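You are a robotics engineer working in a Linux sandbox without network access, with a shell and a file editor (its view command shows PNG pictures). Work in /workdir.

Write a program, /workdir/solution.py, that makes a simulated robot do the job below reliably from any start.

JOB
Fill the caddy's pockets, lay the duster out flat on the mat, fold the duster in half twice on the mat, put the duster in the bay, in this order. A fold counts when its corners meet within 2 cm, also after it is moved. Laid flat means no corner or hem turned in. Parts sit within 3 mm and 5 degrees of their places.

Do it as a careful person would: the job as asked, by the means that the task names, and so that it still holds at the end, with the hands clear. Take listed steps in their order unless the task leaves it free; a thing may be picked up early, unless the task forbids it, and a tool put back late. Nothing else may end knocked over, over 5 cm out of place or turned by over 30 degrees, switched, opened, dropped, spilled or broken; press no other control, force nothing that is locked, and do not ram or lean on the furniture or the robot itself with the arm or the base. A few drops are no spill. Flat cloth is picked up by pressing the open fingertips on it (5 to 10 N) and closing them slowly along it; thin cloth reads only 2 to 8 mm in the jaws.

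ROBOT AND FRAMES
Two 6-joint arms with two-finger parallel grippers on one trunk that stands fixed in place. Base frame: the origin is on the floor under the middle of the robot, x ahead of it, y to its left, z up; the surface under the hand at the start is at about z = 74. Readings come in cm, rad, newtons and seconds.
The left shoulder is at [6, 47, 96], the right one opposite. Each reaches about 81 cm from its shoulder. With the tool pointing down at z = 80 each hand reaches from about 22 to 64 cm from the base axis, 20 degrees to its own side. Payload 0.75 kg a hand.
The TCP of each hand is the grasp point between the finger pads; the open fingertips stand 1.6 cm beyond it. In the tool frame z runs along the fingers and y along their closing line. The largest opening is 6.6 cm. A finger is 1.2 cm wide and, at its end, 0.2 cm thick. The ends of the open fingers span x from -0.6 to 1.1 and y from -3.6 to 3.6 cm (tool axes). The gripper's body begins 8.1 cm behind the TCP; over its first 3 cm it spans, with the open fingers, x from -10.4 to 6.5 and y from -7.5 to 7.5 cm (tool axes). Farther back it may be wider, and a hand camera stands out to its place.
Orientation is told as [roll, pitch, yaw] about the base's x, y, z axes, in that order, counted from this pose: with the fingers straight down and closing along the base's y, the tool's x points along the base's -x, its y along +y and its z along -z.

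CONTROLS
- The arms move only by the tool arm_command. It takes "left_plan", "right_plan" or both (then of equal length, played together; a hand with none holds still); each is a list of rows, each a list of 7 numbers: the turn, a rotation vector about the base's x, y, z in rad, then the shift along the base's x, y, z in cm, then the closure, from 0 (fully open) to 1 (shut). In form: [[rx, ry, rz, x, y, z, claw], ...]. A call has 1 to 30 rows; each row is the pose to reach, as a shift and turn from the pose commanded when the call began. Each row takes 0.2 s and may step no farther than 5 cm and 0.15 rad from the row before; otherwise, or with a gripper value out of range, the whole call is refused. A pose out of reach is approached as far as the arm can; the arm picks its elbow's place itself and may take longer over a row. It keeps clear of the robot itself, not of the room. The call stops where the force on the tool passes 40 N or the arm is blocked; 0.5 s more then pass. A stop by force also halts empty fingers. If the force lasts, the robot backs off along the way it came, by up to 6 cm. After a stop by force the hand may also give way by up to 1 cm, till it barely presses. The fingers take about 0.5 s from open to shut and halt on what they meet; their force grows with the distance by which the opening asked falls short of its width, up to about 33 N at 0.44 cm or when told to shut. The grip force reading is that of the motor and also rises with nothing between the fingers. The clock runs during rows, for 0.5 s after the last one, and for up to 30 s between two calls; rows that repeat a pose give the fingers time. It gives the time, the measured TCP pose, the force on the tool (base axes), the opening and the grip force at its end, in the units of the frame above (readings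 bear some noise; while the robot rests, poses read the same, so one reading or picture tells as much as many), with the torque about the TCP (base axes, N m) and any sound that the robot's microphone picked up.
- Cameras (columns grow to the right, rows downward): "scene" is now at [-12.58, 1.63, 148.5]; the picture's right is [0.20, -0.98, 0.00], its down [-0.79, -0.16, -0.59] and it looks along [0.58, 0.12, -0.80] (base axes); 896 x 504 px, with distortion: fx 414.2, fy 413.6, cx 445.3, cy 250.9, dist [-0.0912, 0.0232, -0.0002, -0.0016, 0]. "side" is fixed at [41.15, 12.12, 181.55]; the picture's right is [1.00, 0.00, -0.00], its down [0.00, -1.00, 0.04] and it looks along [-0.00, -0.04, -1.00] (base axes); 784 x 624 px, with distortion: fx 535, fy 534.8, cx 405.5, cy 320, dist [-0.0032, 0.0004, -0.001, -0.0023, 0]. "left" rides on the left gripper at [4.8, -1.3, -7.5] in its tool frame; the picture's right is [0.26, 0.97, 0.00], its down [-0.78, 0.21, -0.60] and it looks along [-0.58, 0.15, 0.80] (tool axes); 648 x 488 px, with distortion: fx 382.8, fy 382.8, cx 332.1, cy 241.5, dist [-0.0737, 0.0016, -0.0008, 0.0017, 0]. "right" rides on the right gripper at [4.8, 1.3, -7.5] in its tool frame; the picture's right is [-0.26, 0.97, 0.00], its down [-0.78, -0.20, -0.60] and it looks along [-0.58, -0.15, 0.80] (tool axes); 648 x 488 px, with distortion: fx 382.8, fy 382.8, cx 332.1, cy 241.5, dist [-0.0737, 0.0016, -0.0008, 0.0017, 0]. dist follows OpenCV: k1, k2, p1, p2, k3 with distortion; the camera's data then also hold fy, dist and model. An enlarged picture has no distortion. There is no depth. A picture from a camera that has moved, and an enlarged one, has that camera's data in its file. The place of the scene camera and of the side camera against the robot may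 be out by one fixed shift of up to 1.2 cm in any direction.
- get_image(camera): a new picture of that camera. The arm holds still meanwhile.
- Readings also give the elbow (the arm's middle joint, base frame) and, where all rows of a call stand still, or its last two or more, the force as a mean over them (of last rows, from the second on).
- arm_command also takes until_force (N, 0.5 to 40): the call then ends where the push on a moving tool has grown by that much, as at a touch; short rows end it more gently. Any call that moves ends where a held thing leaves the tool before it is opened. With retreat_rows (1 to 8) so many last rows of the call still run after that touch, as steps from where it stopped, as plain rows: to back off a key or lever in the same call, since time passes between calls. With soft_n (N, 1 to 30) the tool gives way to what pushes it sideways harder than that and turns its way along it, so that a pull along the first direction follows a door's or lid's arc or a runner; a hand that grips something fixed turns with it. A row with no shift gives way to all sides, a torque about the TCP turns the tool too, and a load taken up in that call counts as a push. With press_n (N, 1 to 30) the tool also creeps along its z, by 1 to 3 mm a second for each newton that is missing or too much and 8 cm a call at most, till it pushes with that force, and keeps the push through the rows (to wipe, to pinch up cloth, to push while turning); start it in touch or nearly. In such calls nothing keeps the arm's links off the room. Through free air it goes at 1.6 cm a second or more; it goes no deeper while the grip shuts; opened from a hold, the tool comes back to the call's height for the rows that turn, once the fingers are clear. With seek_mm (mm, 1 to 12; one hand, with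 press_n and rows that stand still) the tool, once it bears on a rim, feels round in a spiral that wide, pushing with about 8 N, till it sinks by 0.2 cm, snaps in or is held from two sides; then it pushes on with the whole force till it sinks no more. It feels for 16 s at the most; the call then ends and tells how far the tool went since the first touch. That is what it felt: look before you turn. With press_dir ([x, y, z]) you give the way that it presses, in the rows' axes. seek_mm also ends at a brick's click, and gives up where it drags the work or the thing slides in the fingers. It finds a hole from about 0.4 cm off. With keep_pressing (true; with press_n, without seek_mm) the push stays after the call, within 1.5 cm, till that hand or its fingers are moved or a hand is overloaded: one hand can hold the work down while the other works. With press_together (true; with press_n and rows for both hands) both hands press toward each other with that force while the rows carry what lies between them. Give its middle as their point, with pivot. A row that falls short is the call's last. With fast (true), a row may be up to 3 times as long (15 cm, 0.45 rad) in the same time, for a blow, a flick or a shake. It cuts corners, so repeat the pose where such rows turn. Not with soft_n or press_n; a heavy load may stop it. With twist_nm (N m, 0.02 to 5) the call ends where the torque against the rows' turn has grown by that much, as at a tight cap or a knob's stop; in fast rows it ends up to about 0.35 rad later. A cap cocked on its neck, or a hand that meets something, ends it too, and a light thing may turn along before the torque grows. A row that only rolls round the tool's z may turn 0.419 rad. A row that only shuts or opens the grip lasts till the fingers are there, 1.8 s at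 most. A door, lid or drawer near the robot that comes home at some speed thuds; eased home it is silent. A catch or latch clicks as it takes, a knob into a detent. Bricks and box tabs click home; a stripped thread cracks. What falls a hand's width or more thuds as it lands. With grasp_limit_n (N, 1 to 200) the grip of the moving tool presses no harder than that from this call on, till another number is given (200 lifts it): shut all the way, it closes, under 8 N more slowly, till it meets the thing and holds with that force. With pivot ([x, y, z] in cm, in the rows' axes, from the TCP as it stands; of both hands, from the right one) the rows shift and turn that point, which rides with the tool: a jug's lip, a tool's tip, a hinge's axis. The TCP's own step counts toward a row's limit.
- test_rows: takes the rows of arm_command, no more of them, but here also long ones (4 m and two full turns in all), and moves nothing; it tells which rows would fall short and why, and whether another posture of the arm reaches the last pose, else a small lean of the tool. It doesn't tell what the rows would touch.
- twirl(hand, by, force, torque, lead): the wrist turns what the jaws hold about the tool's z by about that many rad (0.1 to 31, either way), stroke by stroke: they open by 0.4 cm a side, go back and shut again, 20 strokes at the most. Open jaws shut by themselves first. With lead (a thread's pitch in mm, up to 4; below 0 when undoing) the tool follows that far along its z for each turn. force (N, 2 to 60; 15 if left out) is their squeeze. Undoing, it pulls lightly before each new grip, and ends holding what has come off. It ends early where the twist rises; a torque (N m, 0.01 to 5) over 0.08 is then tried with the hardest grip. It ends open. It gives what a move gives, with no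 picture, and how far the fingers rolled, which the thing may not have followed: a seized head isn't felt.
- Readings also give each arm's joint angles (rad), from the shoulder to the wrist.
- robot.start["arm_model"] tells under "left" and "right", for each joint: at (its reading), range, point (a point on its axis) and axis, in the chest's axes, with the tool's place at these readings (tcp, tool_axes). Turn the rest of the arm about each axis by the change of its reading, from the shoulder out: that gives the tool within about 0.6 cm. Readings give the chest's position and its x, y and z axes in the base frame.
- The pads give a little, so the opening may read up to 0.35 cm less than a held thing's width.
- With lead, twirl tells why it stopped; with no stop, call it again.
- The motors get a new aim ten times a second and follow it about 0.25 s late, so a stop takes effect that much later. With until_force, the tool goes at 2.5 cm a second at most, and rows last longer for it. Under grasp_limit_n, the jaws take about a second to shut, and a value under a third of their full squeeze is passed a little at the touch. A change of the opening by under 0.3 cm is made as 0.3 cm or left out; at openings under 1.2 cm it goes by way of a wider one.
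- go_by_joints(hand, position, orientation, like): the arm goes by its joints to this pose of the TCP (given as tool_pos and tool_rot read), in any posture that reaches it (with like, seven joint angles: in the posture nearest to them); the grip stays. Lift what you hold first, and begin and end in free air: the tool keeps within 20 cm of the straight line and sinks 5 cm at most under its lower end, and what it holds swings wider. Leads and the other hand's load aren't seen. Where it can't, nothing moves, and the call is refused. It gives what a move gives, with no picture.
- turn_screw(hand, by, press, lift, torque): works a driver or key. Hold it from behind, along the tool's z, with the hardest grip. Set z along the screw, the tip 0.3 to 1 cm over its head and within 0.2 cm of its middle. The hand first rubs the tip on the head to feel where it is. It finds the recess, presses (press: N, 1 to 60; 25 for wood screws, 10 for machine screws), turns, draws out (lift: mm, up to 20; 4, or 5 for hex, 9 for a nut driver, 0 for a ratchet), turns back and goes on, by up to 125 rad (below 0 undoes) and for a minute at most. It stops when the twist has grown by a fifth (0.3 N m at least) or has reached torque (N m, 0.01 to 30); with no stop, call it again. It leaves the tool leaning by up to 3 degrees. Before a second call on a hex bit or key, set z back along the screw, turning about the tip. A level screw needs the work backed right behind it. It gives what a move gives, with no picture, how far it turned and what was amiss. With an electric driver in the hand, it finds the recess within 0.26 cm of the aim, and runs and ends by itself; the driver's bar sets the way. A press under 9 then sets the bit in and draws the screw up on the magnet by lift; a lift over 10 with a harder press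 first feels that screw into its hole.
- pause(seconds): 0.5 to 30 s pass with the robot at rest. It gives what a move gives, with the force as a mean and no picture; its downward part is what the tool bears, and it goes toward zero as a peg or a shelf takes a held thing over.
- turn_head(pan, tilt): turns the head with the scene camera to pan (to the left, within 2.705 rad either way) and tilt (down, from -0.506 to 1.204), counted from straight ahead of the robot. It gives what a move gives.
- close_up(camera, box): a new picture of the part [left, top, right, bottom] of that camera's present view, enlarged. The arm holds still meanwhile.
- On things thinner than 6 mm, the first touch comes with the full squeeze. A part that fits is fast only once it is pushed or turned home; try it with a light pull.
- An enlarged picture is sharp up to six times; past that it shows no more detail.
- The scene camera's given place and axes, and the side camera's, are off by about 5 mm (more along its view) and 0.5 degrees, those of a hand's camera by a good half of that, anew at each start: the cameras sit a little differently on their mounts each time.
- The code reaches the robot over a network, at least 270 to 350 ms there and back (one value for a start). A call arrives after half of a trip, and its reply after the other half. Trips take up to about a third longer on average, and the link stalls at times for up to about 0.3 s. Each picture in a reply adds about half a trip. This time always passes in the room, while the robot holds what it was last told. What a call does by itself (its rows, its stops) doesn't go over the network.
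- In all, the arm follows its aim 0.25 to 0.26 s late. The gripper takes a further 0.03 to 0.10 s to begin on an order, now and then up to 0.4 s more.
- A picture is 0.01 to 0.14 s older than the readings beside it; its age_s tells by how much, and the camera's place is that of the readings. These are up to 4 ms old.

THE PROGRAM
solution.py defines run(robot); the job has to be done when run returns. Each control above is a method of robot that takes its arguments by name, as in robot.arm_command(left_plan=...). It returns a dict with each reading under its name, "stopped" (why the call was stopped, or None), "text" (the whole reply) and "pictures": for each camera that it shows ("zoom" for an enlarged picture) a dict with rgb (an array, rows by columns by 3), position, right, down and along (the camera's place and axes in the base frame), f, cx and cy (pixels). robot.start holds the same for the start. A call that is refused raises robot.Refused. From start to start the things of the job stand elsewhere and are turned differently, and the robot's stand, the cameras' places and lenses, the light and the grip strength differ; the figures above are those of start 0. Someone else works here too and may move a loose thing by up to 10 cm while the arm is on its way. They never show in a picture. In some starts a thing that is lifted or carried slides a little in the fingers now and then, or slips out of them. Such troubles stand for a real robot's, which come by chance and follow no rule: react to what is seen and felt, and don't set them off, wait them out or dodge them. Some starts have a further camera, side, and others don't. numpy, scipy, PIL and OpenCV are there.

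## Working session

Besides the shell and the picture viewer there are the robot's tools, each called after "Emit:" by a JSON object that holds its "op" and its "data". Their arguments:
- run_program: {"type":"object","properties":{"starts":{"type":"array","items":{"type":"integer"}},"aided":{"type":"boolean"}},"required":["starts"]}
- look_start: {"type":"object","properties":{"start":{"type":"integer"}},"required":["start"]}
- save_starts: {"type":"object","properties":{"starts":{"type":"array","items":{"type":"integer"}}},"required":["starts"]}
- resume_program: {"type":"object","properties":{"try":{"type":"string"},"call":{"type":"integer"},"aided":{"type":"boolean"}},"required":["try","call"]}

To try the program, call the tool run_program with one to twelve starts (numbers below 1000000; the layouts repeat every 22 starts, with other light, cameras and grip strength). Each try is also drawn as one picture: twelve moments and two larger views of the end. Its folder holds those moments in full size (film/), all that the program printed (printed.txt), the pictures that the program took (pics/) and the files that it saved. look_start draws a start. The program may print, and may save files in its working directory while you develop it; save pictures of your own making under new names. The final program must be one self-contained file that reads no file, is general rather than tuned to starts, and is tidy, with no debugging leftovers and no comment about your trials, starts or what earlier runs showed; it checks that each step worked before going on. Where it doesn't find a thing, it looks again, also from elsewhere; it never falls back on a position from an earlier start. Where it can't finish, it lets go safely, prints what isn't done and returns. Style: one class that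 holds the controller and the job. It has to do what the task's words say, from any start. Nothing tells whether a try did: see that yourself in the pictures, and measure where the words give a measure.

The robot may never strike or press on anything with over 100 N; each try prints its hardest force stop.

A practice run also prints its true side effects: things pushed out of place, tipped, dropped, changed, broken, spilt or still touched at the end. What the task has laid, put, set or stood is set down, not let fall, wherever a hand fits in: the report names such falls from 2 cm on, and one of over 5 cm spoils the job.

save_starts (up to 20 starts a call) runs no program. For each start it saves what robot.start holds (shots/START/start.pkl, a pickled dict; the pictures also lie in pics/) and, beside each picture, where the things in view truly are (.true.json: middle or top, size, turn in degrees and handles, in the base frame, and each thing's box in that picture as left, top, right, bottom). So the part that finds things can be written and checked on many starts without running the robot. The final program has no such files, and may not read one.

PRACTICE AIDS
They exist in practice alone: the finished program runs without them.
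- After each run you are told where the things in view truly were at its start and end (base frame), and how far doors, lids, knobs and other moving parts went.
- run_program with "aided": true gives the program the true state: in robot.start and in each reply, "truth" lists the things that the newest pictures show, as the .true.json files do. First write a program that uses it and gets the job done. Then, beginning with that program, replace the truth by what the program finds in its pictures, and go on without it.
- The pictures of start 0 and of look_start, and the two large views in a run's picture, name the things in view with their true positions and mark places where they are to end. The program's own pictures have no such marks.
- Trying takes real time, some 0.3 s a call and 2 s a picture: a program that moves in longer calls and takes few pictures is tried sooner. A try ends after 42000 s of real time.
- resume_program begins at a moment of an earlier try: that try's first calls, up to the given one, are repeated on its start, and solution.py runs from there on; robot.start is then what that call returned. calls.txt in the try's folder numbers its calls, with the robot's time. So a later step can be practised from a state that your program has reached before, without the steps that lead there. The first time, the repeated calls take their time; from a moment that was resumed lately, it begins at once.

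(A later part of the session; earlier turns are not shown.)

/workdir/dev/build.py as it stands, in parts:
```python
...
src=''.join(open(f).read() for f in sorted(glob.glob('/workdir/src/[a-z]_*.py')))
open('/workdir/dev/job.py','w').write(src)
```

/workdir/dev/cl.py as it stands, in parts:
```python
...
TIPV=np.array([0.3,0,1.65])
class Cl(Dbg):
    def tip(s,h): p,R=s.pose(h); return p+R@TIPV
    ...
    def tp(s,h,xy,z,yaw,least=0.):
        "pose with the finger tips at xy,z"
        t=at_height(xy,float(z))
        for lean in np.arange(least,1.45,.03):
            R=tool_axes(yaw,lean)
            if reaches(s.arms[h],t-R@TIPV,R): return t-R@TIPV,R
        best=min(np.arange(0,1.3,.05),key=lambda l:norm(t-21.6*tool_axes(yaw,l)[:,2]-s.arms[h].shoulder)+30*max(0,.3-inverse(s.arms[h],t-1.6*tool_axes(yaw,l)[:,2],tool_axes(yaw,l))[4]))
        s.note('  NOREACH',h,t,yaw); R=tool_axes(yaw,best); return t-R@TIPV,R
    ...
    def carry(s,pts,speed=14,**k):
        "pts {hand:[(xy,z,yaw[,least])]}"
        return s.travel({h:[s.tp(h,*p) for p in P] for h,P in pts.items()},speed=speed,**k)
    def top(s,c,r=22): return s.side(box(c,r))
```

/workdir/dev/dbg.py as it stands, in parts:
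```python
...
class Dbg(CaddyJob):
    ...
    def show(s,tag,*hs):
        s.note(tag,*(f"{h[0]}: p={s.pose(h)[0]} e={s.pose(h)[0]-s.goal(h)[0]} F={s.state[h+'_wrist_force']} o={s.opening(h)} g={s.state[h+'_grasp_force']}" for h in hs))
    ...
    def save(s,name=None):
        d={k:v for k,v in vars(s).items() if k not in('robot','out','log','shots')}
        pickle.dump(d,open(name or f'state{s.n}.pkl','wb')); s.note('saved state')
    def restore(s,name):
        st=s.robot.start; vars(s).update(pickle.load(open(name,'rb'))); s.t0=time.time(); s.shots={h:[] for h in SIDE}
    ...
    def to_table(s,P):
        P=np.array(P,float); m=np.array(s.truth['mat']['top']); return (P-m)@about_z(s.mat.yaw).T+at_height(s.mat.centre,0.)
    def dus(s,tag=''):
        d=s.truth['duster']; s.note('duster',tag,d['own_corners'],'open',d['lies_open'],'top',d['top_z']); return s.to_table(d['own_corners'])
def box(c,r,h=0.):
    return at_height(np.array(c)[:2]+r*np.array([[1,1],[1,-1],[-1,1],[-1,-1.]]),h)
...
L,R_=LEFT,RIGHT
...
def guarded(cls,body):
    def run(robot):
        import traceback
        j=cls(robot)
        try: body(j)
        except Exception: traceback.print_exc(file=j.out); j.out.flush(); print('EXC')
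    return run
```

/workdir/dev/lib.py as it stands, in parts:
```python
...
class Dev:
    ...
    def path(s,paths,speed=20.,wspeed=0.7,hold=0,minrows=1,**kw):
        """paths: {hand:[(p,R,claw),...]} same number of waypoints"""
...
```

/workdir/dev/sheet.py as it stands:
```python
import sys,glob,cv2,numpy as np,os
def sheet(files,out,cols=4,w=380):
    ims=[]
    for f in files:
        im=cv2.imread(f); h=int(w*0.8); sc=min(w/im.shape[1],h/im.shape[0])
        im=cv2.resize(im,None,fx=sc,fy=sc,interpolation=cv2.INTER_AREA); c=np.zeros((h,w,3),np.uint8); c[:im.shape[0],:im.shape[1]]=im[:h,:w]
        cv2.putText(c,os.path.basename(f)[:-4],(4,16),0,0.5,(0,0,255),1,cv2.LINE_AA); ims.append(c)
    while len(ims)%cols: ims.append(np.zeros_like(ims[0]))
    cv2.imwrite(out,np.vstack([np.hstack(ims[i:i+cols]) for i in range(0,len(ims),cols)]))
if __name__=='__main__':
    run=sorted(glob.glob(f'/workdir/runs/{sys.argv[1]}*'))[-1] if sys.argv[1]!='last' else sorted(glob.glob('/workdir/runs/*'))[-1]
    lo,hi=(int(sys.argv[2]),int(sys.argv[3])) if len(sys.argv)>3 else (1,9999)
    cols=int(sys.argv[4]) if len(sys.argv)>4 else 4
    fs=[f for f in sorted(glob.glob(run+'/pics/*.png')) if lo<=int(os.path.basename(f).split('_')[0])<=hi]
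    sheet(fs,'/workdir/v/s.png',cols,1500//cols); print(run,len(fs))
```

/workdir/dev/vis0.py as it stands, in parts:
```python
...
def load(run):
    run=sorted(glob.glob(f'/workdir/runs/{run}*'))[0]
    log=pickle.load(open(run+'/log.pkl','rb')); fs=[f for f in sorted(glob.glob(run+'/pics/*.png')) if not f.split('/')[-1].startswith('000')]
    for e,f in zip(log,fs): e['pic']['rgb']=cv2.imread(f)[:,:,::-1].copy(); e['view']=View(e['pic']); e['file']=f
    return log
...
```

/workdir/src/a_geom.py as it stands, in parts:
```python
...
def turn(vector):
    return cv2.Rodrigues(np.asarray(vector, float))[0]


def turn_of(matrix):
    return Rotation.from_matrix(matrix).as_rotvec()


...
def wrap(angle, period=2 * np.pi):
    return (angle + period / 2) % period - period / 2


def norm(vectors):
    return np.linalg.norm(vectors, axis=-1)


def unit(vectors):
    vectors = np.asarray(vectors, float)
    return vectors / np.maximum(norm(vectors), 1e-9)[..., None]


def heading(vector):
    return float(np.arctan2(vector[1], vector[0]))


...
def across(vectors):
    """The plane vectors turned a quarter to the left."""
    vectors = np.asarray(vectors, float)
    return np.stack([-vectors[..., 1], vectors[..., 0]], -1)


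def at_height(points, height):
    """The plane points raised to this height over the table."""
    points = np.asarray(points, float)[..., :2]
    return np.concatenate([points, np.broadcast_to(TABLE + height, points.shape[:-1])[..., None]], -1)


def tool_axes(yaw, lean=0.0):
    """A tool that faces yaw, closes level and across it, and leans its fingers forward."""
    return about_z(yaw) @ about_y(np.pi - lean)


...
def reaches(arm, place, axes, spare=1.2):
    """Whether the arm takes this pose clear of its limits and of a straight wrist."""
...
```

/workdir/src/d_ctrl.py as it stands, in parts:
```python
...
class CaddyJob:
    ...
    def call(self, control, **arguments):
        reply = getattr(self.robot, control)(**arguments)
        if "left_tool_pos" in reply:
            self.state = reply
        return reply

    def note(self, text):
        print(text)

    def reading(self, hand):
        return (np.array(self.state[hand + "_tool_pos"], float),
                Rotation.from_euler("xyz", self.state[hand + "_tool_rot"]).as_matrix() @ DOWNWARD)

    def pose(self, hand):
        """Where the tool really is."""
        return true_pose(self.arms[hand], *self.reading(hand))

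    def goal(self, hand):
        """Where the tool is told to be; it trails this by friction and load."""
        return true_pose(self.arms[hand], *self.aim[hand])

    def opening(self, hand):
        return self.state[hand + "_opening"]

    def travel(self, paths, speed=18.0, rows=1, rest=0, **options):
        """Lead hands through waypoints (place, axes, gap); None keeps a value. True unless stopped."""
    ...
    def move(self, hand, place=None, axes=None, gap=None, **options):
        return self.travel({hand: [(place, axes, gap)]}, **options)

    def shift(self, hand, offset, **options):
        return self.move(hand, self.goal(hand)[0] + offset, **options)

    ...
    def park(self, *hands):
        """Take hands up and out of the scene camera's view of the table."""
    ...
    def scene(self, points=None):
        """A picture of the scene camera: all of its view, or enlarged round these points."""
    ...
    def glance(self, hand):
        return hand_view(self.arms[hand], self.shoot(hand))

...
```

View /workdir/v/s.png

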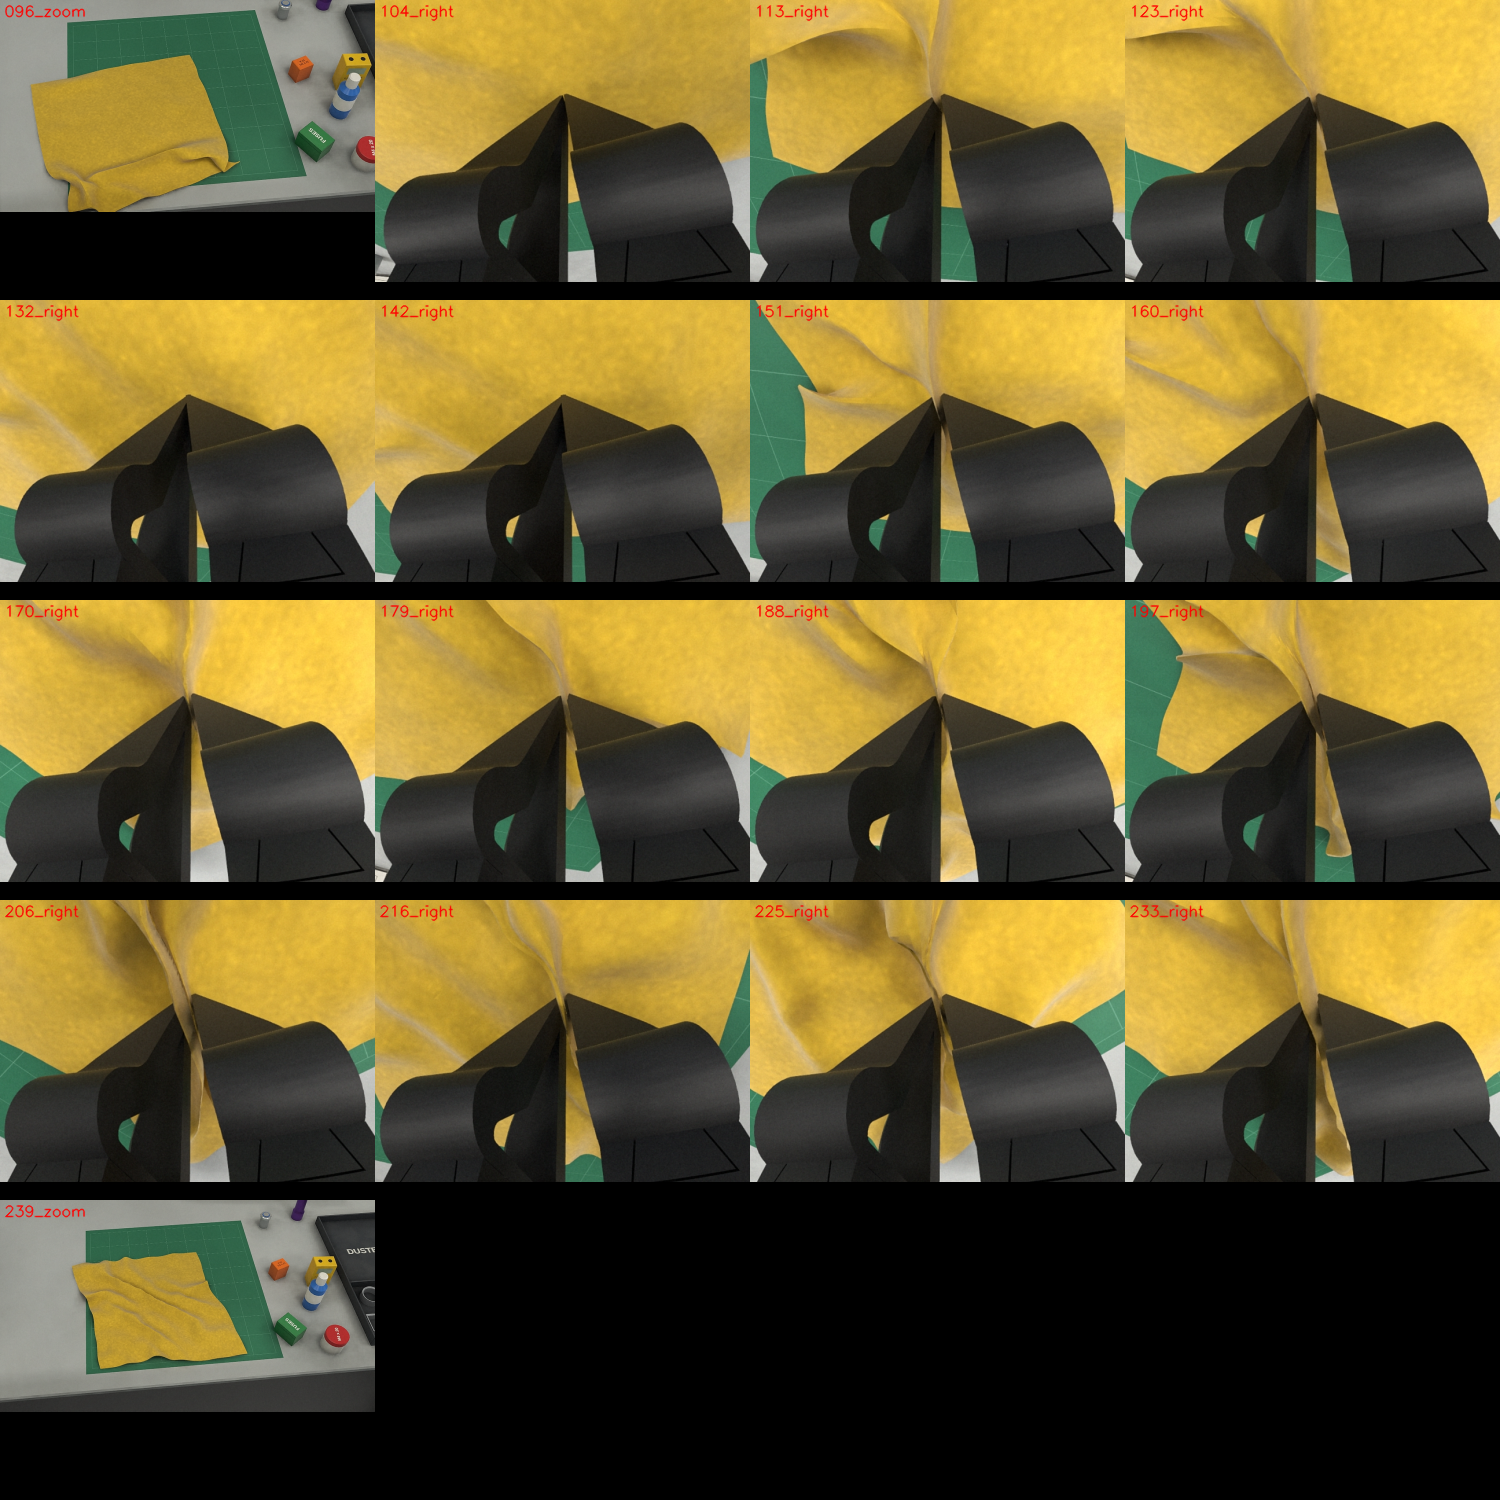

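```bash
cd /workdir; python3 - <<'E'
import pickle
s=pickle.load(open('shots/0/start.pkl','rb')); print(s['arm_model']['right']['range'])
E
cat > dev/cl2.py <<'E'
from cl import *
def about_x(a):
    c,s=np.cos(a),np.sin(a); return np.array([[1,0,0],[0,c,-s],[0,s,c]])
class Cl2(Cl):
    def hp(s,h,xy,z,yaw,lean=0.,tilt=(0,0)):
        "carry pose; tilt = way the fingers point, as a plane vector in rad"
        t=at_height(xy,float(z)); out=unit((t-s.arms[h].shoulder)[:2])
        for a in np.arange(0,1.3,.03):
            v=np.array(tilt)+a*out; R=turn([v[1],-v[0],0])@tool_axes(yaw,lean)
            if reaches(s.arms[h],t-R@TIPV,R): return t-R@TIPV,R
        s.note('  NOREACH hp',h,t,yaw); R=tool_axes(yaw,lean); return t-R@TIPV,R
    def go(s,pts,speed=14,**k):
        return s.travel({h:[s.hp(h,*p) for p in P] for h,P in pts.items()},speed=speed,**k)
    def touch(s,T,press):
        s.travel({h:[(s.goal(h)[0]+(p-s.pose(h)[0])-press*UP,R@s.pose(h)[1].T@s.goal(h)[1])] for h,(p,R) in T.items()},speed=5,rest=1)
    def nip(s,spots,gap=4.5,press=1.0,least=0.,z=0.15):
        T={h:s.tp(h,xy,z,yaw,least) for h,(xy,yaw) in spots.items()}
        s.travel({h:[(np.r_[s.goal(h)[0][:2],max(s.goal(h)[0][2],p[2]+7)],None),(p+7*UP,R,gap),(p+1.2*UP,R)] for h,(p,R) in T.items()},rest=1,grasp_limit_n=200)
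        s.touch(T,press)
        for h in T: s.note('  down',h[0],'err',s.pose(h)[0]-T[h][0],np.degrees(T[h][1].T@turn_of(s.pose(h)[1]@T[h][1].T)),'F',s.state[h+'_wrist_force'])
        s.travel({h:[(None,None,g) for g in (gap*.85,gap*.7,0.)] for h in T},rest=2,grasp_limit_n=30)
        s.show('  nip',*T)
    def unnip(s,hs,gap=4.5,press=.6,out=None):
        T={h:(s.pose(h)[0]+(74.15-s.tip(h)[2])*UP,s.pose(h)[1]) for h in hs}
        s.touch(T,press)
        s.travel({h:[(s.goal(h)[0]+(out[h] if out else 0),None,gap)] for h in hs},rows=4,rest=1,grasp_limit_n=200)
        s.show('  unnip',*hs)
        s.travel({h:[(s.goal(h)[0]+8*UP,None)] for h in hs})
    def away(s,*hs):
        s.travel({h:[(np.r_[s.goal(h)[0][:2],max(s.goal(h)[0][2],86)],None),s.hp(h,[30,SIDE[h]*36],20,-SIDE[h]*.6)] for h in hs},speed=22)
    def look(s,tag,c=None,r=22):
        c=s.mat.centre if c is None else c
        s.scene(box(c,r)); C=s.dus(tag); D=norm(C[:,None]-C[None]); s.note('   pair',[round(float(D[i,k]),1) for i,k in((0,1),(1,2),(2,3),(3,0),(0,2),(1,3))]); return C
E
cat > solution.py <<'E'
import sys; sys.path.insert(0,'/workdir/dev')
from cl2 import *
def edge_spots(j,C,il,ir,side=1.8,deep=2.9):
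    e=unit((C[il]-C[ir])[:2]); n=across(e); cen=C.mean(0)
    n=n*np.sign(n@(cen-C[il])[:2]); a=heading(e)
    return {L:(C[il][:2]-side*e+deep*n,wrap(a+np.pi)),R_:(C[ir][:2]+side*e+deep*n,a)}
def toward_pass(j,w,x0,cy):
    Y={L:-np.pi/2,R_:np.pi/2}
    j.go({h:[(j.tip(h),9,Y[h],.3),([x0+26,cy+SIDE[h]*w/2],29,Y[h],.3)] for h in SIDE},rest=2); j.show('up',L,R_)
    j.scene(np.vstack([box([x0+26,cy],20),box([x0+26,cy],20,33.)])); j.dus('edge')
    j.go({h:[([x0+x,cy+SIDE[h]*w/2],z,Y[h],.3) for x,z in((26,24),(14,12),(5,4),(0,1.))] for h in SIDE})
    j.unnip((L,R_),out={h:np.array([-2.3,0,0]) for h in SIDE}); j.away(L,R_)
def body(j):
    j.restore('/workdir/runs/008_start13/state74.pkl'); mat=j.mat.centre; cy=np.clip(0,mat[1]-3,mat[1]+3); x0=mat[0]-10
    C=j.dus(); S=edge_spots(j,C,2,1); j.nip(S,least=.3); w=norm(S[L][0]-S[R_][0])+.8
    toward_pass(j,w,x0,cy); C=j.look('flip'); j.save()
    S=edge_spots(j,C,2,1); j.nip(S,least=.3)
    toward_pass(j,w,x0,cy); C=j.look('flat'); j.save()
    ml,mr=(C[2]+C[3])[:2]/2,(C[0]+C[1])[:2]/2; e=unit(ml-mr); a=heading(e)
    j.nip({L:(ml-2.2*e,wrap(a+np.pi)),R_:(mr+2.2*e,a)},least=.3); w=norm(ml-mr)-4.4+.6; cx=(ml+mr)[0]/2
    Y={L:-np.pi/2,R_:np.pi/2}
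    j.go({h:[([cx,cy+SIDE[h]*w/2],z,Y[h],.3) for z in (5,12.5)] for h in SIDE},speed=10,rest=1); j.look('tent')
    j.go({h:[([cx+x,cy+SIDE[h]*w/2],z,Y[h],.3) for x,z in((-3,12),(-8,7),(-12,3),(-14,1))] for h in SIDE},speed=10); j.look('laid')
    j.travel({h:[(j.goal(h)[0],None,2.),(j.goal(h)[0]+[-3,0,1.],None,3.),(j.goal(h)[0]+[-4,0,7.],None,3.)] for h in SIDE},speed=8,grasp_limit_n=200)
    j.away(L,R_); C=j.look('fold1'); j.top(mat); j.save()
run=guarded(Cl2,body)
E
```

```text
[[-3.05433, 3.05433], [-1.81514, 1.22173], [0.0, 0.0], [0.03491, 3.10669], [-3.05433, 3.05433], [-1.8326, 2.19911], [-3.05433, 3.05433]]
```

Emit:
{"op": "resume_program", "data": {"try": "008_start13", "call": 74, "aided": true}}

```text
start 13: the program ran to its end; ended at 243 s after 33 calls; force stops 0; side effects: none; picture: runs/010_start13/film.png
truly, at the start (base frame, cm): lens cleaner bottle middle [37.5, -38.2, 78.8], turned -21.0 degrees; pocket line tester middle [43.2, -41.3, 77.4], turned -94.0 degrees; pocket torch middle [62.9, -43.1, 77.8], turned -32.0 degrees; fuse case middle [31.1, -31.7, 75.8], turned 34.0 degrees; spare lock relay middle [45.8, -33.5, 75.9], turned 110.0 degrees; spare push switch middle [60.8, -34.4, 75.8], turned -40.0 degrees; small screw pot middle [27.8, -39.3, 76.0], turned -7.0 degrees; duster middle [50.4, 15.9, 75.9], its own corners [[53.9, 23.5, 74.1], [53.9, 15.9, 74.1], [42.9, 4.3, 74.1], [55.6, 15.5, 74.6]], 24% lying open; mat top [44.6, -11.0, 74.0], turned -90.0 degrees; bay top [50.6, -57.5, 74.4], turned -90.0 degrees; service caddy middle [43.8, -57.5, 75.2], turned -90.0 degrees
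truly, at the end (base frame, cm): lens cleaner bottle middle [37.5, -38.2, 78.8], turned -21.0 degrees; pocket line tester middle [43.2, -41.3, 77.4], turned -94.0 degrees; pocket torch middle [62.9, -43.1, 77.8], turned -32.0 degrees; fuse case middle [31.1, -31.7, 75.8], turned 34.0 degrees; spare lock relay middle [45.8, -33.5, 75.9], turned 110.0 degrees; spare push switch middle [60.8, -34.4, 75.8], turned -40.0 degrees; small screw pot middle [27.8, -39.3, 76.0], turned -7.0 degrees; duster middle [44.2, -5.2, 75.8], its own corners [[49.2, -18.6, 74.1], [46.7, 3.1, 74.1], [37.1, -6.5, 75.5], [42.8, -8.1, 74.9]], 27% lying open; mat top [44.6, -11.0, 74.0], turned -90.0 degrees; bay top [50.6, -57.5, 74.4], turned -90.0 degrees; service caddy middle [43.8, -57.5, 75.2], turned -90.0 degrees
```

```bash
cd /workdir; cut -c1-220 runs/010_start13/log.txt; python3 dev/sheet.py 010 97 9999 3
```

```text
[74|p0|t149|r0] duster  [[29.4, -19.6, 74.4], [52.5, -14.9, 74.1], [48.3, 14.0, 74.1], [25.0, 6.6, 74.1]] open 0.86 top 76.8
[76|p0|t156|r12]   down l err [ 0.36 -0.27  0.21] [-0.58 -1.12 -0.26] F [-1.0, 2.8, 15.7]
[76|p0|t156|r12]   down r err [0.33 0.29 0.04] [ 0.59 -0.93 -0.17] F [-3.7, -3.4, 12.6]
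[77|p0|t163|r41]   nip l: p=[45.13 11.06 76.02] e=[ 0.63 -0.68  1.98] F=[-0.3, 1.3, 14.4] o=0.36 g=6.2 r: p=[ 49.38 -13.67  75.86] e=[0.19 0.4  1.09] F=[-1.4, -1.2, 10.6] o=0.29 g=8.2
[78|p0|t167|r57] up l: p=[ 59.57   4.74 103.59] e=[ 0.25 -0.82 -0.74] F=[4.2, -2.4, 1.4] o=0.29 g=3.9 r: p=[ 59.31 -21.26 104.35] e=[-0.35  0.7  -0.25] F=[-7.7, -1.6, -3.4] o=0.26 g=8.5
[79|p1|t167|r59] duster edge [[61.4, -23.3, 78.6], [61.3, -22.5, 100.9], [61.3, 6.0, 101.3], [59.3, 5.0, 79.3]] open 0.11 top 104.4
[82|p1|t175|r87]   unnip l: p=[32.73  5.09 76.04] e=[1.02 0.07 0.7 ] F=[4.0, -3.1, 3.9] o=4.54 g=0.8 r: p=[ 32.22 -21.65  75.9 ] e=[0.51 0.14 0.62] F=[4.5, 1.9, 5.3] o=4.56 g=1.1
[85|p2|t180|r96] duster flip [[58.2, -22.9, 74.3], [36.2, -22.5, 74.9], [35.7, 6.9, 74.7], [50.4, 3.7, 74.1]] open 0.79 top 77.4
[85|p2|t180|r96]    pair [22.0, 29.4, 15.1, 27.7, 37.3, 29.8]
[85|p2|t180|r96] saved state
[87|p2|t186|r106]   down l err [ 0.58 -0.26  0.13] [-0.77 -1.21 -0.46] F [-2.3, 3.5, 15.8]
[87|p2|t186|r106]   down r err [0.43 0.31 0.03] [ 0.88 -0.87  0.44] F [-3.1, -2.8, 19.9]
[88|p2|t198|r150]   nip l: p=[38.37  4.26 75.94] e=[ 0.72 -0.64  2.02] F=[-1.0, 1.3, 13.0] o=0.26 g=7.1 r: p=[ 39.07 -20.77  75.83] e=[0.45 0.66 1.54] F=[-1.0, -1.2, 16.2] o=0.14 g=3.6
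[89|p2|t199|r157]    STOPPED stopped in row 4 (right hand): the held thing left the tool; the commanded pose is now the measured one
[89|p2|t199|r157] up l: p=[38.07  4.43 82.37] e=[0. 0. 0.] F=[0.1, -0.4, -2.5] o=0.26 g=6.8 r: p=[ 38.48 -21.04  82.7 ] e=[0. 0. 0.] F=[-0.2, -0.5, -2.7] o=0.0 g=0.2
[90|p3|t199|r160] duster edge [[55.1, -23.0, 74.4], [33.6, -20.2, 74.9], [36.9, 7.3, 80.5], [46.6, 3.9, 74.1]] open 0.68 top 82.0
[93|p3|t209|r195]   unnip l: p=[32.22  5.16 75.99] e=[0.5  0.14 0.26] F=[3.2, -2.9, 2.0] o=4.49 g=0.2 r: p=[ 32.5  -22.07  75.67] e=[ 0.79 -0.29  0.19] F=[4.7, 0.1, 1.3] o=4.39 g=0.1
[96|p4|t213|r205] duster flat [[53.6, -12.9, 74.5], [42.8, 10.9, 74.1], [34.8, 6.0, 74.1], [52.0, 7.9, 76.8]] open 0.39 top 77.7
[96|p4|t213|r205]    pair [26.1, 9.4, 17.5, 21.0, 26.7, 10.0]
[96|p4|t213|r205] saved state
[96|p4|t213|r205]   NOREACH right [46.4   0.52 74.15] 2.1207124489782605
[98|p4|t219|r214]   down l err [1.02 0.46 1.17] [-1.11 -1.09 -1.2 ] F [-2.0, 6.3, 6.2]
[98|p4|t219|r214]   down r err [ 1.49 -2.14  1.65] [1.61 0.28 2.01] F [4.4, -4.8, -5.0]
[99|p4|t230|r258]   nip l: p=[44.62  5.31 76.76] e=[1.9 1.1 2.8] F=[-1.9, 5.8, 6.4] o=0.38 g=9.7 r: p=[48.34 -2.43 77.02] e=[ 3.3  -4.06  3.65] F=[-2.7, -9.3, 0.2] o=0.22 g=10.0
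[101|p5|t234|r277] duster tent [[48.9, -20.6, 74.1], [53.0, 3.8, 74.1], [42.9, -5.1, 77.6], [50.6, -10.5, 82.9]] open 0.18 top 90.9
[101|p5|t234|r277]    pair [24.7, 13.9, 10.8, 13.5, 17.0, 17.0]
[103|p6|t236|r287] duster laid [[47.7, -19.9, 74.1], [46.3, 2.9, 74.1], [36.4, -6.8, 75.9], [43.8, -12.1, 78.9]] open 0.23 top 86.8
[103|p6|t236|r287]    pair [22.8, 14.0, 9.6, 10.0, 17.4, 15.9]
[106|p7|t242|r298] duster fold1 [[49.2, -18.6, 74.1], [46.7, 3.1, 74.1], [37.1, -6.5, 75.5], [42.8, -8.1, 74.9]] open 0.27 top 80.3
[106|p7|t242|r298]    pair [21.8, 13.6, 6.0, 12.3, 17.2, 11.9]
[107|p8|t242|r300] saved state
/workdir/runs/010_start13 9
```

View /workdir/v/s.png

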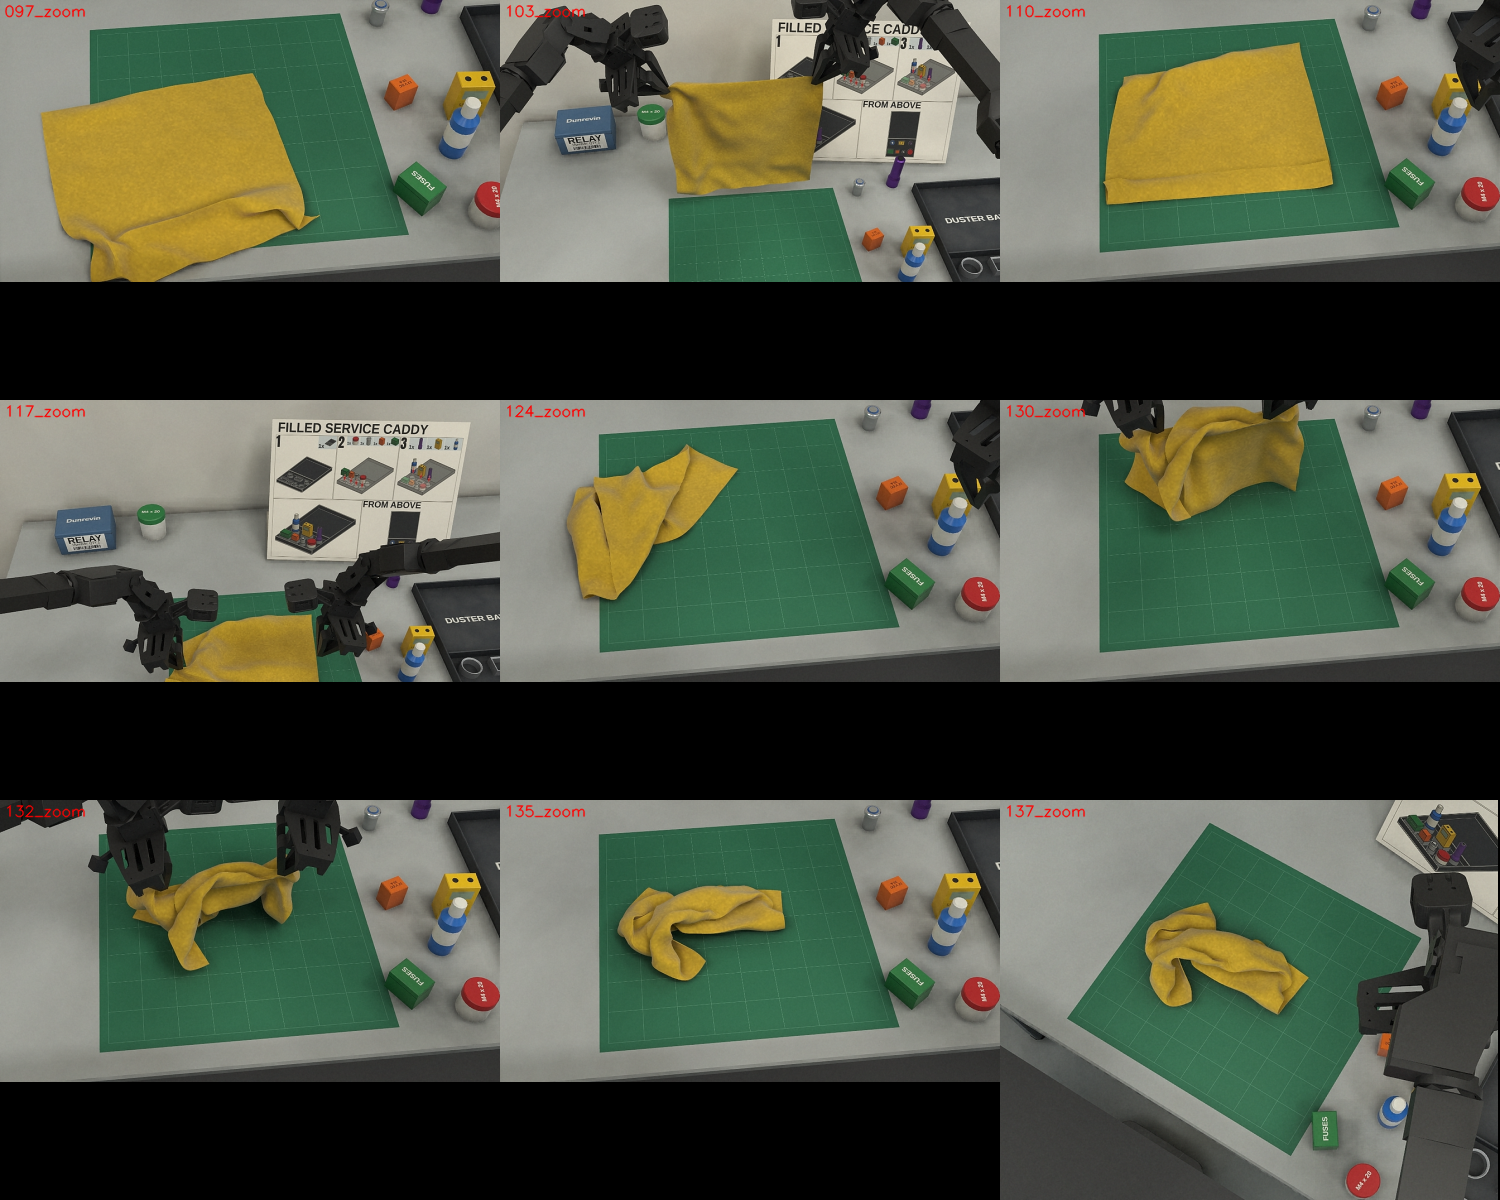

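```bash
cd /workdir; cat > solution.py <<'E'
import sys; sys.path.insert(0,'/workdir/dev')
from cl2 import *
def body(j):
    j.restore('/workdir/runs/008_start13/state74.pkl')
    h=R_; gap=4.5; k=0
    j.carry({h:[([45,-10],12,1.5,.3)]})
    for deep in (2.9,1.8,0.8):
      for mode in ('unload','small','redo','unload2'):
        C=j.to_table(j.truth['duster']['own_corners'])
        e=unit((C[2]-C[1])[:2]); n=across(e); k+=1
        xy=C[1][:2]+e*(2.+(k*3.7)%11)+deep*n; yaw=heading(e)
        p,R=j.tp(h,xy,0.15,yaw,.3); press=.6
        j.travel({h:[(p+4*UP,R,gap),(p+1.2*UP,R)]},rest=1)
        j.touch({h:(p,R)},press)
        F=j.state[h+'_wrist_force']; t=j.state['t']; g0=j.goal(h)[0]; mid=''
        if mode=='unload': j.travel({h:[(None,None,g) for g in (3.5,2.5,1.4)]+[(g0+1.0*UP,None),(None,None),(None,None,0.)]},rest=1)
        if mode=='unload2': j.travel({h:[(None,None,g) for g in (3.5,2.5,1.3)]+[(g0+1.6*UP,None,0.)]},rest=3)
        if mode=='small': j.travel({h:[(None,None,g) for g in (3.7,2.9,2.1,1.3,.55,0.)]},rest=1)
        if mode=='redo':
            j.travel({h:[(None,None,g) for g in (3.5,2.5,0.)]}); mid=(j.opening(h),j.state[h+'_grasp_force'])
            j.travel({h:[(None,None,g) for g in (.55,0.)]})
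        o,g,F2,t=j.opening(h),j.state[h+'_grasp_force'],j.state[h+'_wrist_force'],j.state['t']-t; z=j.tip(h)[2]-74
        j.move(h,g0+5*UP,speed=8,rest=1); o2,g2=j.opening(h),j.state[h+'_grasp_force']
        j.glance(h)
        j.note(f'deep {deep} {mode} z {z:.2f} F {F[2]} -> {F2[2]} t {t:.1f} {mid} o {o} g {g} lifted o {o2} g {g2} top',j.truth['duster']['top_z'],j.truth['duster']['lies_open'])
        j.move(h,g0,speed=8); j.move(h,gap=gap,rows=2); j.shift(h,5*UP); j.glance(h)
    j.park(h); j.scene(box(j.mat.centre,25))
run=guarded(Cl2,body)
E
```

```text
(no output)
```

Emit:
{"op": "resume_program", "data": {"try": "008_start13", "call": 74, "aided": true}}

```text
start 13: the program ran to its end; ended at 351 s after 114 calls; force stops 0; side effects: none; picture: runs/011_start13/film.png
truly, at the start (base frame, cm): lens cleaner bottle middle [37.5, -38.2, 78.8], turned -21.0 degrees; pocket line tester middle [43.2, -41.3, 77.4], turned -94.0 degrees; pocket torch middle [62.9, -43.1, 77.8], turned -32.0 degrees; fuse case middle [31.1, -31.7, 75.8], turned 34.0 degrees; spare lock relay middle [45.8, -33.5, 75.9], turned 110.0 degrees; spare push switch middle [60.8, -34.4, 75.8], turned -40.0 degrees; small screw pot middle [27.8, -39.3, 76.0], turned -7.0 degrees; duster middle [50.4, 15.9, 75.9], its own corners [[53.9, 23.5, 74.1], [53.9, 15.9, 74.1], [42.9, 4.3, 74.1], [55.6, 15.5, 74.6]], 24% lying open; mat top [44.6, -11.0, 74.0], turned -90.0 degrees; bay top [50.6, -57.5, 74.4], turned -90.0 degrees; service caddy middle [43.8, -57.5, 75.2], turned -90.0 degrees
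truly, at the end (base frame, cm): lens cleaner bottle middle [37.5, -38.2, 78.8], turned -21.0 degrees; pocket line tester middle [43.2, -41.3, 77.4], turned -94.0 degrees; pocket torch middle [62.9, -43.1, 77.8], turned -32.0 degrees; fuse case middle [31.1, -31.7, 75.8], turned 34.0 degrees; spare lock relay middle [45.8, -33.5, 75.9], turned 110.0 degrees; spare push switch middle [60.8, -34.4, 75.8], turned -40.0 degrees; small screw pot middle [27.8, -39.3, 76.0], turned -7.0 degrees; duster middle [44.2, -4.1, 74.1], its own corners [[35.4, -22.8, 74.1], [63.0, -13.0, 74.2], [53.0, 14.5, 74.1], [25.7, 4.3, 74.1]], 99% lying open; mat top [44.6, -11.0, 74.0], turned -90.0 degrees; bay top [50.6, -57.5, 74.4], turned -90.0 degrees; leaflet middle [80.4, -37.9, 87.3], turned -97.0 degrees; sealed screw tub middle [86.6, 11.0, 77.2], turned -93.0 degrees
```

```bash
cd /workdir; cut -c1-220 runs/011_start13/log.txt; python3 dev/sheet.py 011 100 9999 6
```

```text
[80|p1|t162|r27] deep 2.9 unload z 0.23 F 6.2 -> 0.3 t 3.6  o 0.24 g 27.9 lifted o 0.22 g 27.8 top 78.6 0.86
[89|p3|t176|r70] deep 2.9 small z 0.18 F 5.7 -> 7.7 t 3.6  o 0.24 g 28.1 lifted o 0.24 g 28.2 top 78.4 0.87
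[99|p5|t199|r132] deep 2.9 redo z 0.24 F 9.3 -> 8.6 t 12.8 (0.53, 3.9) o 0.53 g 3.9 lifted o 0.24 g 28.1 top 78.2 0.9
[108|p7|t217|r187] deep 2.9 unload2 z 0.23 F 6.8 -> 0.6 t 7.6  o 0.24 g 28.2 lifted o 0.24 g 28.0 top 78.2 0.91
[112|p8|t222|r202]   NOREACH right [53.25 -6.04 74.15] 1.7969295535836165
[117|p9|t235|r238] deep 1.8 unload z 0.60 F 8.3 -> 2.6 t 7.5  o 0.43 g 3.8 lifted o 0.19 g 28.0 top 79.6 0.9
[121|p10|t240|r253]   NOREACH right [ 57.61 -12.65  74.15] 1.8453016382124199
[126|p11|t247|r266] deep 1.8 small z 0.80 F 1.3 -> 0.4 t 2.4  o 0.0 g 21.6 lifted o 0.0 g 21.5 top 75.0 0.98
[130|p12|t252|r273]   NOREACH right [57.41 -8.8  74.15] 1.8816541051894493
[136|p13|t261|r284] deep 1.8 redo z 1.97 F 0.5 -> -0.6 t 3.3 (0.0, 21.9) o 0.0 g 21.9 lifted o 0.0 g 21.8 top 75.0 0.98
[140|p14|t266|r290]   NOREACH right [56.28 -5.28 74.15] 1.8816541051894493
[145|p15|t274|r302] deep 1.8 unload2 z 1.21 F 0.2 -> -4.4 t 2.3  o 0.0 g 22.1 lifted o 0.0 g 22.0 top 75.0 0.98
[149|p16|t280|r310]   NOREACH right [ 59.37 -11.92  74.15] 1.8783283096687426
[154|p17|t290|r327] deep 0.8 unload z 1.03 F 1.5 -> -2.2 t 2.8  o 0.0 g 22.0 lifted o 0.0 g 22.2 top 75.0 0.98
[158|p18|t294|r333]   NOREACH right [58.25 -8.39 74.15] 1.8783283096687426
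[163|p19|t304|r348] deep 0.8 small z 1.02 F 1.4 -> 0.6 t 2.4  o 0.0 g 21.4 lifted o 0.0 g 21.5 top 75.0 0.98
[167|p20|t309|r356]   NOREACH right [57.13 -4.87 74.15] 1.8783283096687426
[173|p21|t324|r393] deep 0.8 redo z 0.55 F 2.3 -> 2.7 t 7.9 (0.0, 21.3) o 0.0 g 16.6 lifted o 0.0 g 16.5 top 75.0 0.98
[177|p22|t334|r415]   NOREACH right [ 60.84 -11.29  74.15] 1.9262938762743396
[182|p23|t344|r426] deep 0.8 unload2 z 2.04 F 0.3 -> -3.3 t 2.5  o 0.0 g 22.0 lifted o 0.0 g 21.7 top 75.0 0.99
/workdir/runs/011_start13 25
```

View /workdir/v/s.png

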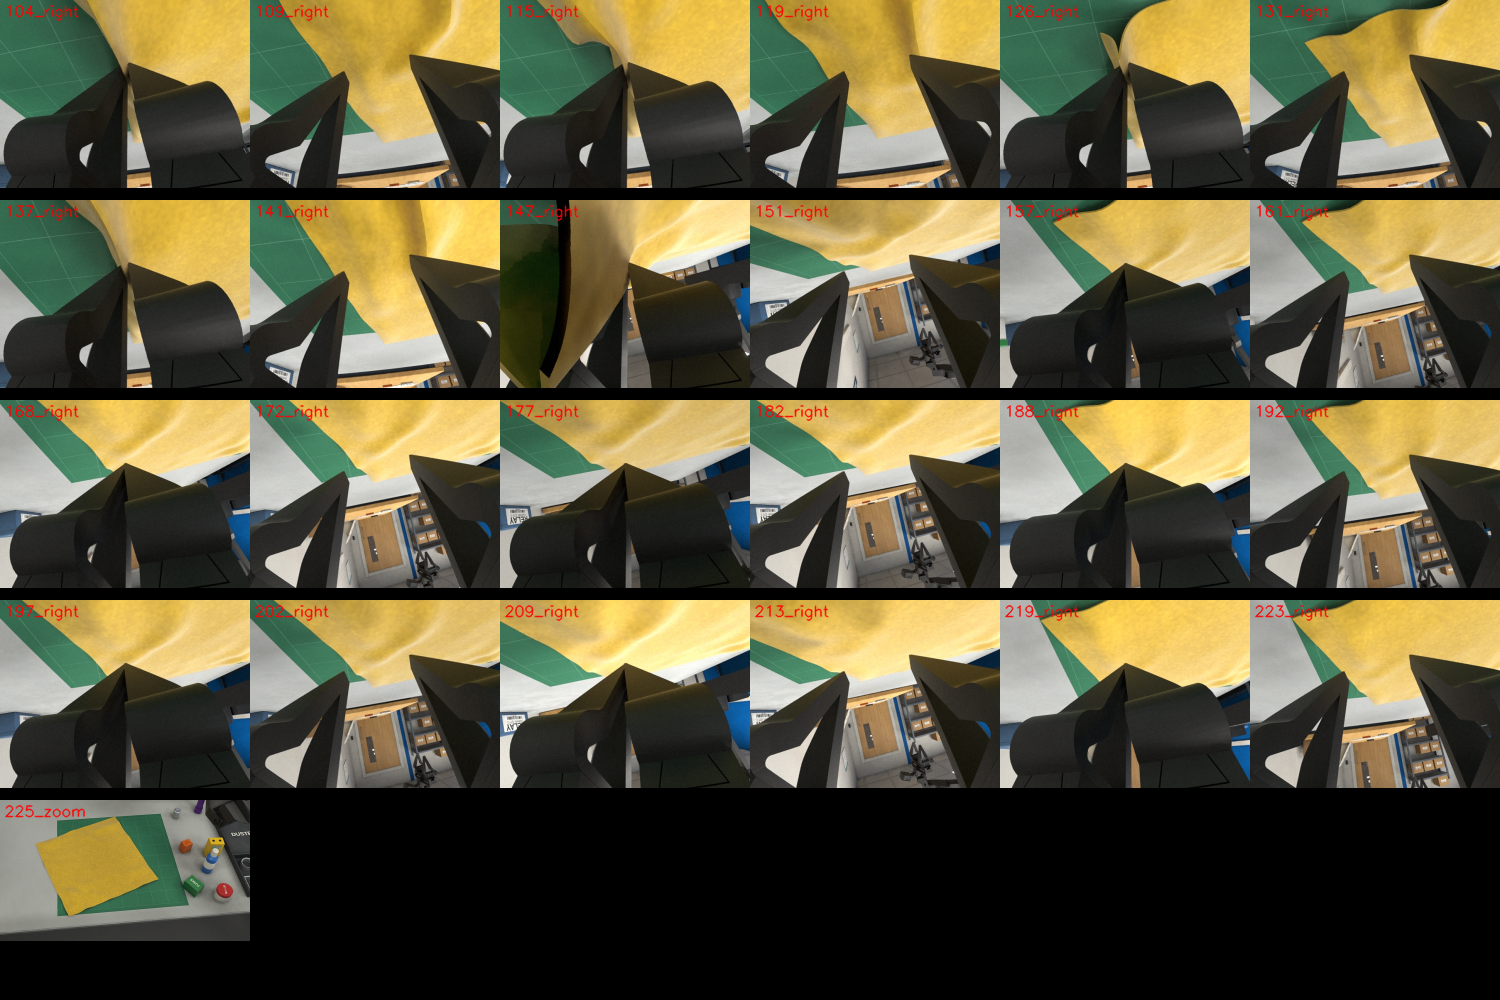

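```bash
cd /workdir; python3 - <<'E'
import re
s=open('dev/cl2.py').read()
a=s.index("        s.travel({h:[(None,None,g) for g in (gap*.85"); b=s.index("    def unnip")
s=s[:a]+'''        g0={h:s.goal(h)[0] for h in T}
        s.travel({h:[(None,None,g) for g in np.arange(gap-1,1.9,-1)]+[(None,None,1.4),(g0[h]+1.0*UP,None),(None,None),(None,None,0.)] for h in T})
        s.show('  nip',*T)
        s.travel({h:[(s.goal(h)[0]+1.5*UP,None)] for h in T},speed=8,rest=1); s.show('  lift',*T)
        for k in range(3):
            W=[h for h in T if s.state[h+'_grasp_force']<14]
            if not W: break
            s.travel({h:[(g0[h]+1.0*UP,None),(None,None),(None,None,1.3),(None,None,0.),(s.goal(h)[0],None)] for h in W},rest=1); s.show('  again',*W)
    def resync(s):
        s.call('pause',seconds=.5)
        for h in SIDE: s.aim[h]=s.reading(h); s.gap[h]=s.opening(h)
'''+s[b:]
s=s.replace("gap=4.5,press=1.0,","gap=4.5,press=.6,").replace(",grasp_limit_n=200","")
s+='''
def edge_spots(j,C,il,ir,side=1.8,deep=2.9):
    e=unit((C[il]-C[ir])[:2]); n=across(e); cen=C.mean(0)
    n=n*np.sign(n@(cen-C[il])[:2]); a=heading(e)
    return {L:(C[il][:2]-side*e+deep*n,wrap(a+np.pi)),R_:(C[ir][:2]+side*e+deep*n,a)}
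YY={L:-np.pi/2,R_:np.pi/2}
def toward_pass(j,w,x0,cy):
    j.go({h:[(j.tip(h),12,YY[h],.3),([x0+24,cy+SIDE[h]*w/2],27,YY[h],.3)] for h in SIDE},rest=2); j.show('up',L,R_)
    j.go({h:[([x0+x,cy+SIDE[h]*w/2],z,YY[h],.3) for x,z in((26,25),(19,21.5),(3,3.5),(0,1.))] for h in SIDE})
    j.unnip((L,R_),out={h:np.array([-2.3,0,0]) for h in SIDE}); j.away(L,R_)
'''
open('dev/cl2.py','w').write(s)
E
cat > solution.py <<'E'
import sys; sys.path.insert(0,'/workdir/dev')
from cl2 import *
def body(j):
    j.restore('/workdir/runs/008_start13/state74.pkl'); j.resync(); mat=j.mat.centre; cy=np.clip(0,mat[1]-3,mat[1]+3); x0=mat[0]-10
    j.away(L,R_); C=j.look('start'); j.save()
    S=edge_spots(j,C,3,0); j.nip(S,least=.3); w=norm(S[L][0]-S[R_][0])+.8
    toward_pass(j,w,x0,cy); C=j.look('flat'); j.save()
    ml,mr=(C[2]+C[3])[:2]/2,(C[0]+C[1])[:2]/2; e=unit(ml-mr); a=heading(e)
    j.nip({L:(ml-2.2*e,wrap(a+np.pi)),R_:(mr+2.2*e,a)},least=.3); w=norm(ml-mr)-4.4+.6; cx=(ml+mr)[0]/2
    j.go({h:[([cx+x,cy+SIDE[h]*w/2],z,YY[h],.3) for x,z in ((0,5),(0,11),(3,14.5))] for h in SIDE},speed=10,rest=1); j.look('tent')
    j.go({h:[([cx+x,cy+SIDE[h]*w/2],z,YY[h],.3) for x,z in((-2,12),(-7,7.5),(-11,3),(-13,1))] for h in SIDE},speed=10); j.look('laid')
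    j.travel({h:[(j.goal(h)[0],None,2.),(j.goal(h)[0]+[-3,0,.5],None,3.),(j.goal(h)[0]+[-4,0,7.],None,3.)] for h in SIDE},speed=8)
    j.away(L,R_); C=j.look('fold1'); j.top(mat); j.save()
    ml,mr=(C[2]+C[3])[:2]/2,(C[0]+C[1])[:2]/2; e=unit(ml-mr); n=across(e); c=(ml+mr)/2+7*n; a=heading(-n); h=R_
    j.nip({h:(c,a)},gap=5.5,press=.8)
    j.go({h:[(c+y*e,z,a) for y,z in ((0,5),(0,11),(3,14.5))]},speed=10,rest=1); j.look('tent2')
    j.go({h:[(c+y*e,z,a) for y,z in((-2,12),(-7,7.5),(-11,3),(-13,1.2))]},speed=10); j.look('laid2'); e3=np.r_[e,0]
    j.travel({h:[(j.goal(h)[0],None,2.5),(j.goal(h)[0]-3*e3+.5*UP,None,3.5),(j.goal(h)[0]-4*e3+7*UP,None)]},speed=8)
    j.away(h); C=j.look('fold2'); j.top(mat); j.save()
run=guarded(Cl2,body)
E
```

```text
(no output)
```

Emit:
{"op": "resume_program", "data": {"try": "011_start13", "call": 126, "aided": true}}

```text
start 13: the program ran to its end; ended at 351 s after 40 calls; force stops 0; side effects: none; picture: runs/012_start13/film.png
truly, at the start (base frame, cm): lens cleaner bottle middle [37.5, -38.2, 78.8], turned -21.0 degrees; pocket line tester middle [43.2, -41.3, 77.4], turned -94.0 degrees; pocket torch middle [62.9, -43.1, 77.8], turned -32.0 degrees; fuse case middle [31.1, -31.7, 75.8], turned 34.0 degrees; spare lock relay middle [45.8, -33.5, 75.9], turned 110.0 degrees; spare push switch middle [60.8, -34.4, 75.8], turned -40.0 degrees; small screw pot middle [27.8, -39.3, 76.0], turned -7.0 degrees; duster middle [50.4, 15.9, 75.9], its own corners [[53.9, 23.5, 74.1], [53.9, 15.9, 74.1], [42.9, 4.3, 74.1], [55.6, 15.5, 74.6]], 24% lying open; mat top [44.6, -11.0, 74.0], turned -90.0 degrees; bay top [50.6, -57.5, 74.4], turned -90.0 degrees; service caddy middle [43.8, -57.5, 75.2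], turned -90.0 degrees
truly, at the end (base frame, cm): lens cleaner bottle middle [37.5, -38.2, 78.8], turned -21.0 degrees; pocket line tester middle [43.2, -41.3, 77.4], turned -94.0 degrees; pocket torch middle [62.9, -43.1, 77.8], turned -32.0 degrees; fuse case middle [31.1, -31.7, 75.8], turned 34.0 degrees; spare lock relay middle [45.8, -33.5, 75.9], turned 110.0 degrees; spare push switch middle [60.8, -34.4, 75.8], turned -40.0 degrees; small screw pot middle [27.8, -39.3, 76.0], turned -7.0 degrees; duster middle [33.5, -13.6, 75.4], its own corners [[31.8, -13.8, 74.1], [39.6, -7.8, 74.1], [40.9, -8.0, 74.1], [32.9, -3.2, 74.1]], 29% lying open; mat top [44.6, -11.0, 74.0], turned -90.0 degrees; bay top [50.6, -57.5, 74.4], turned -90.0 degrees; service caddy middle [43.8, -57.5, 75.2], turned -90.0 degrees
```

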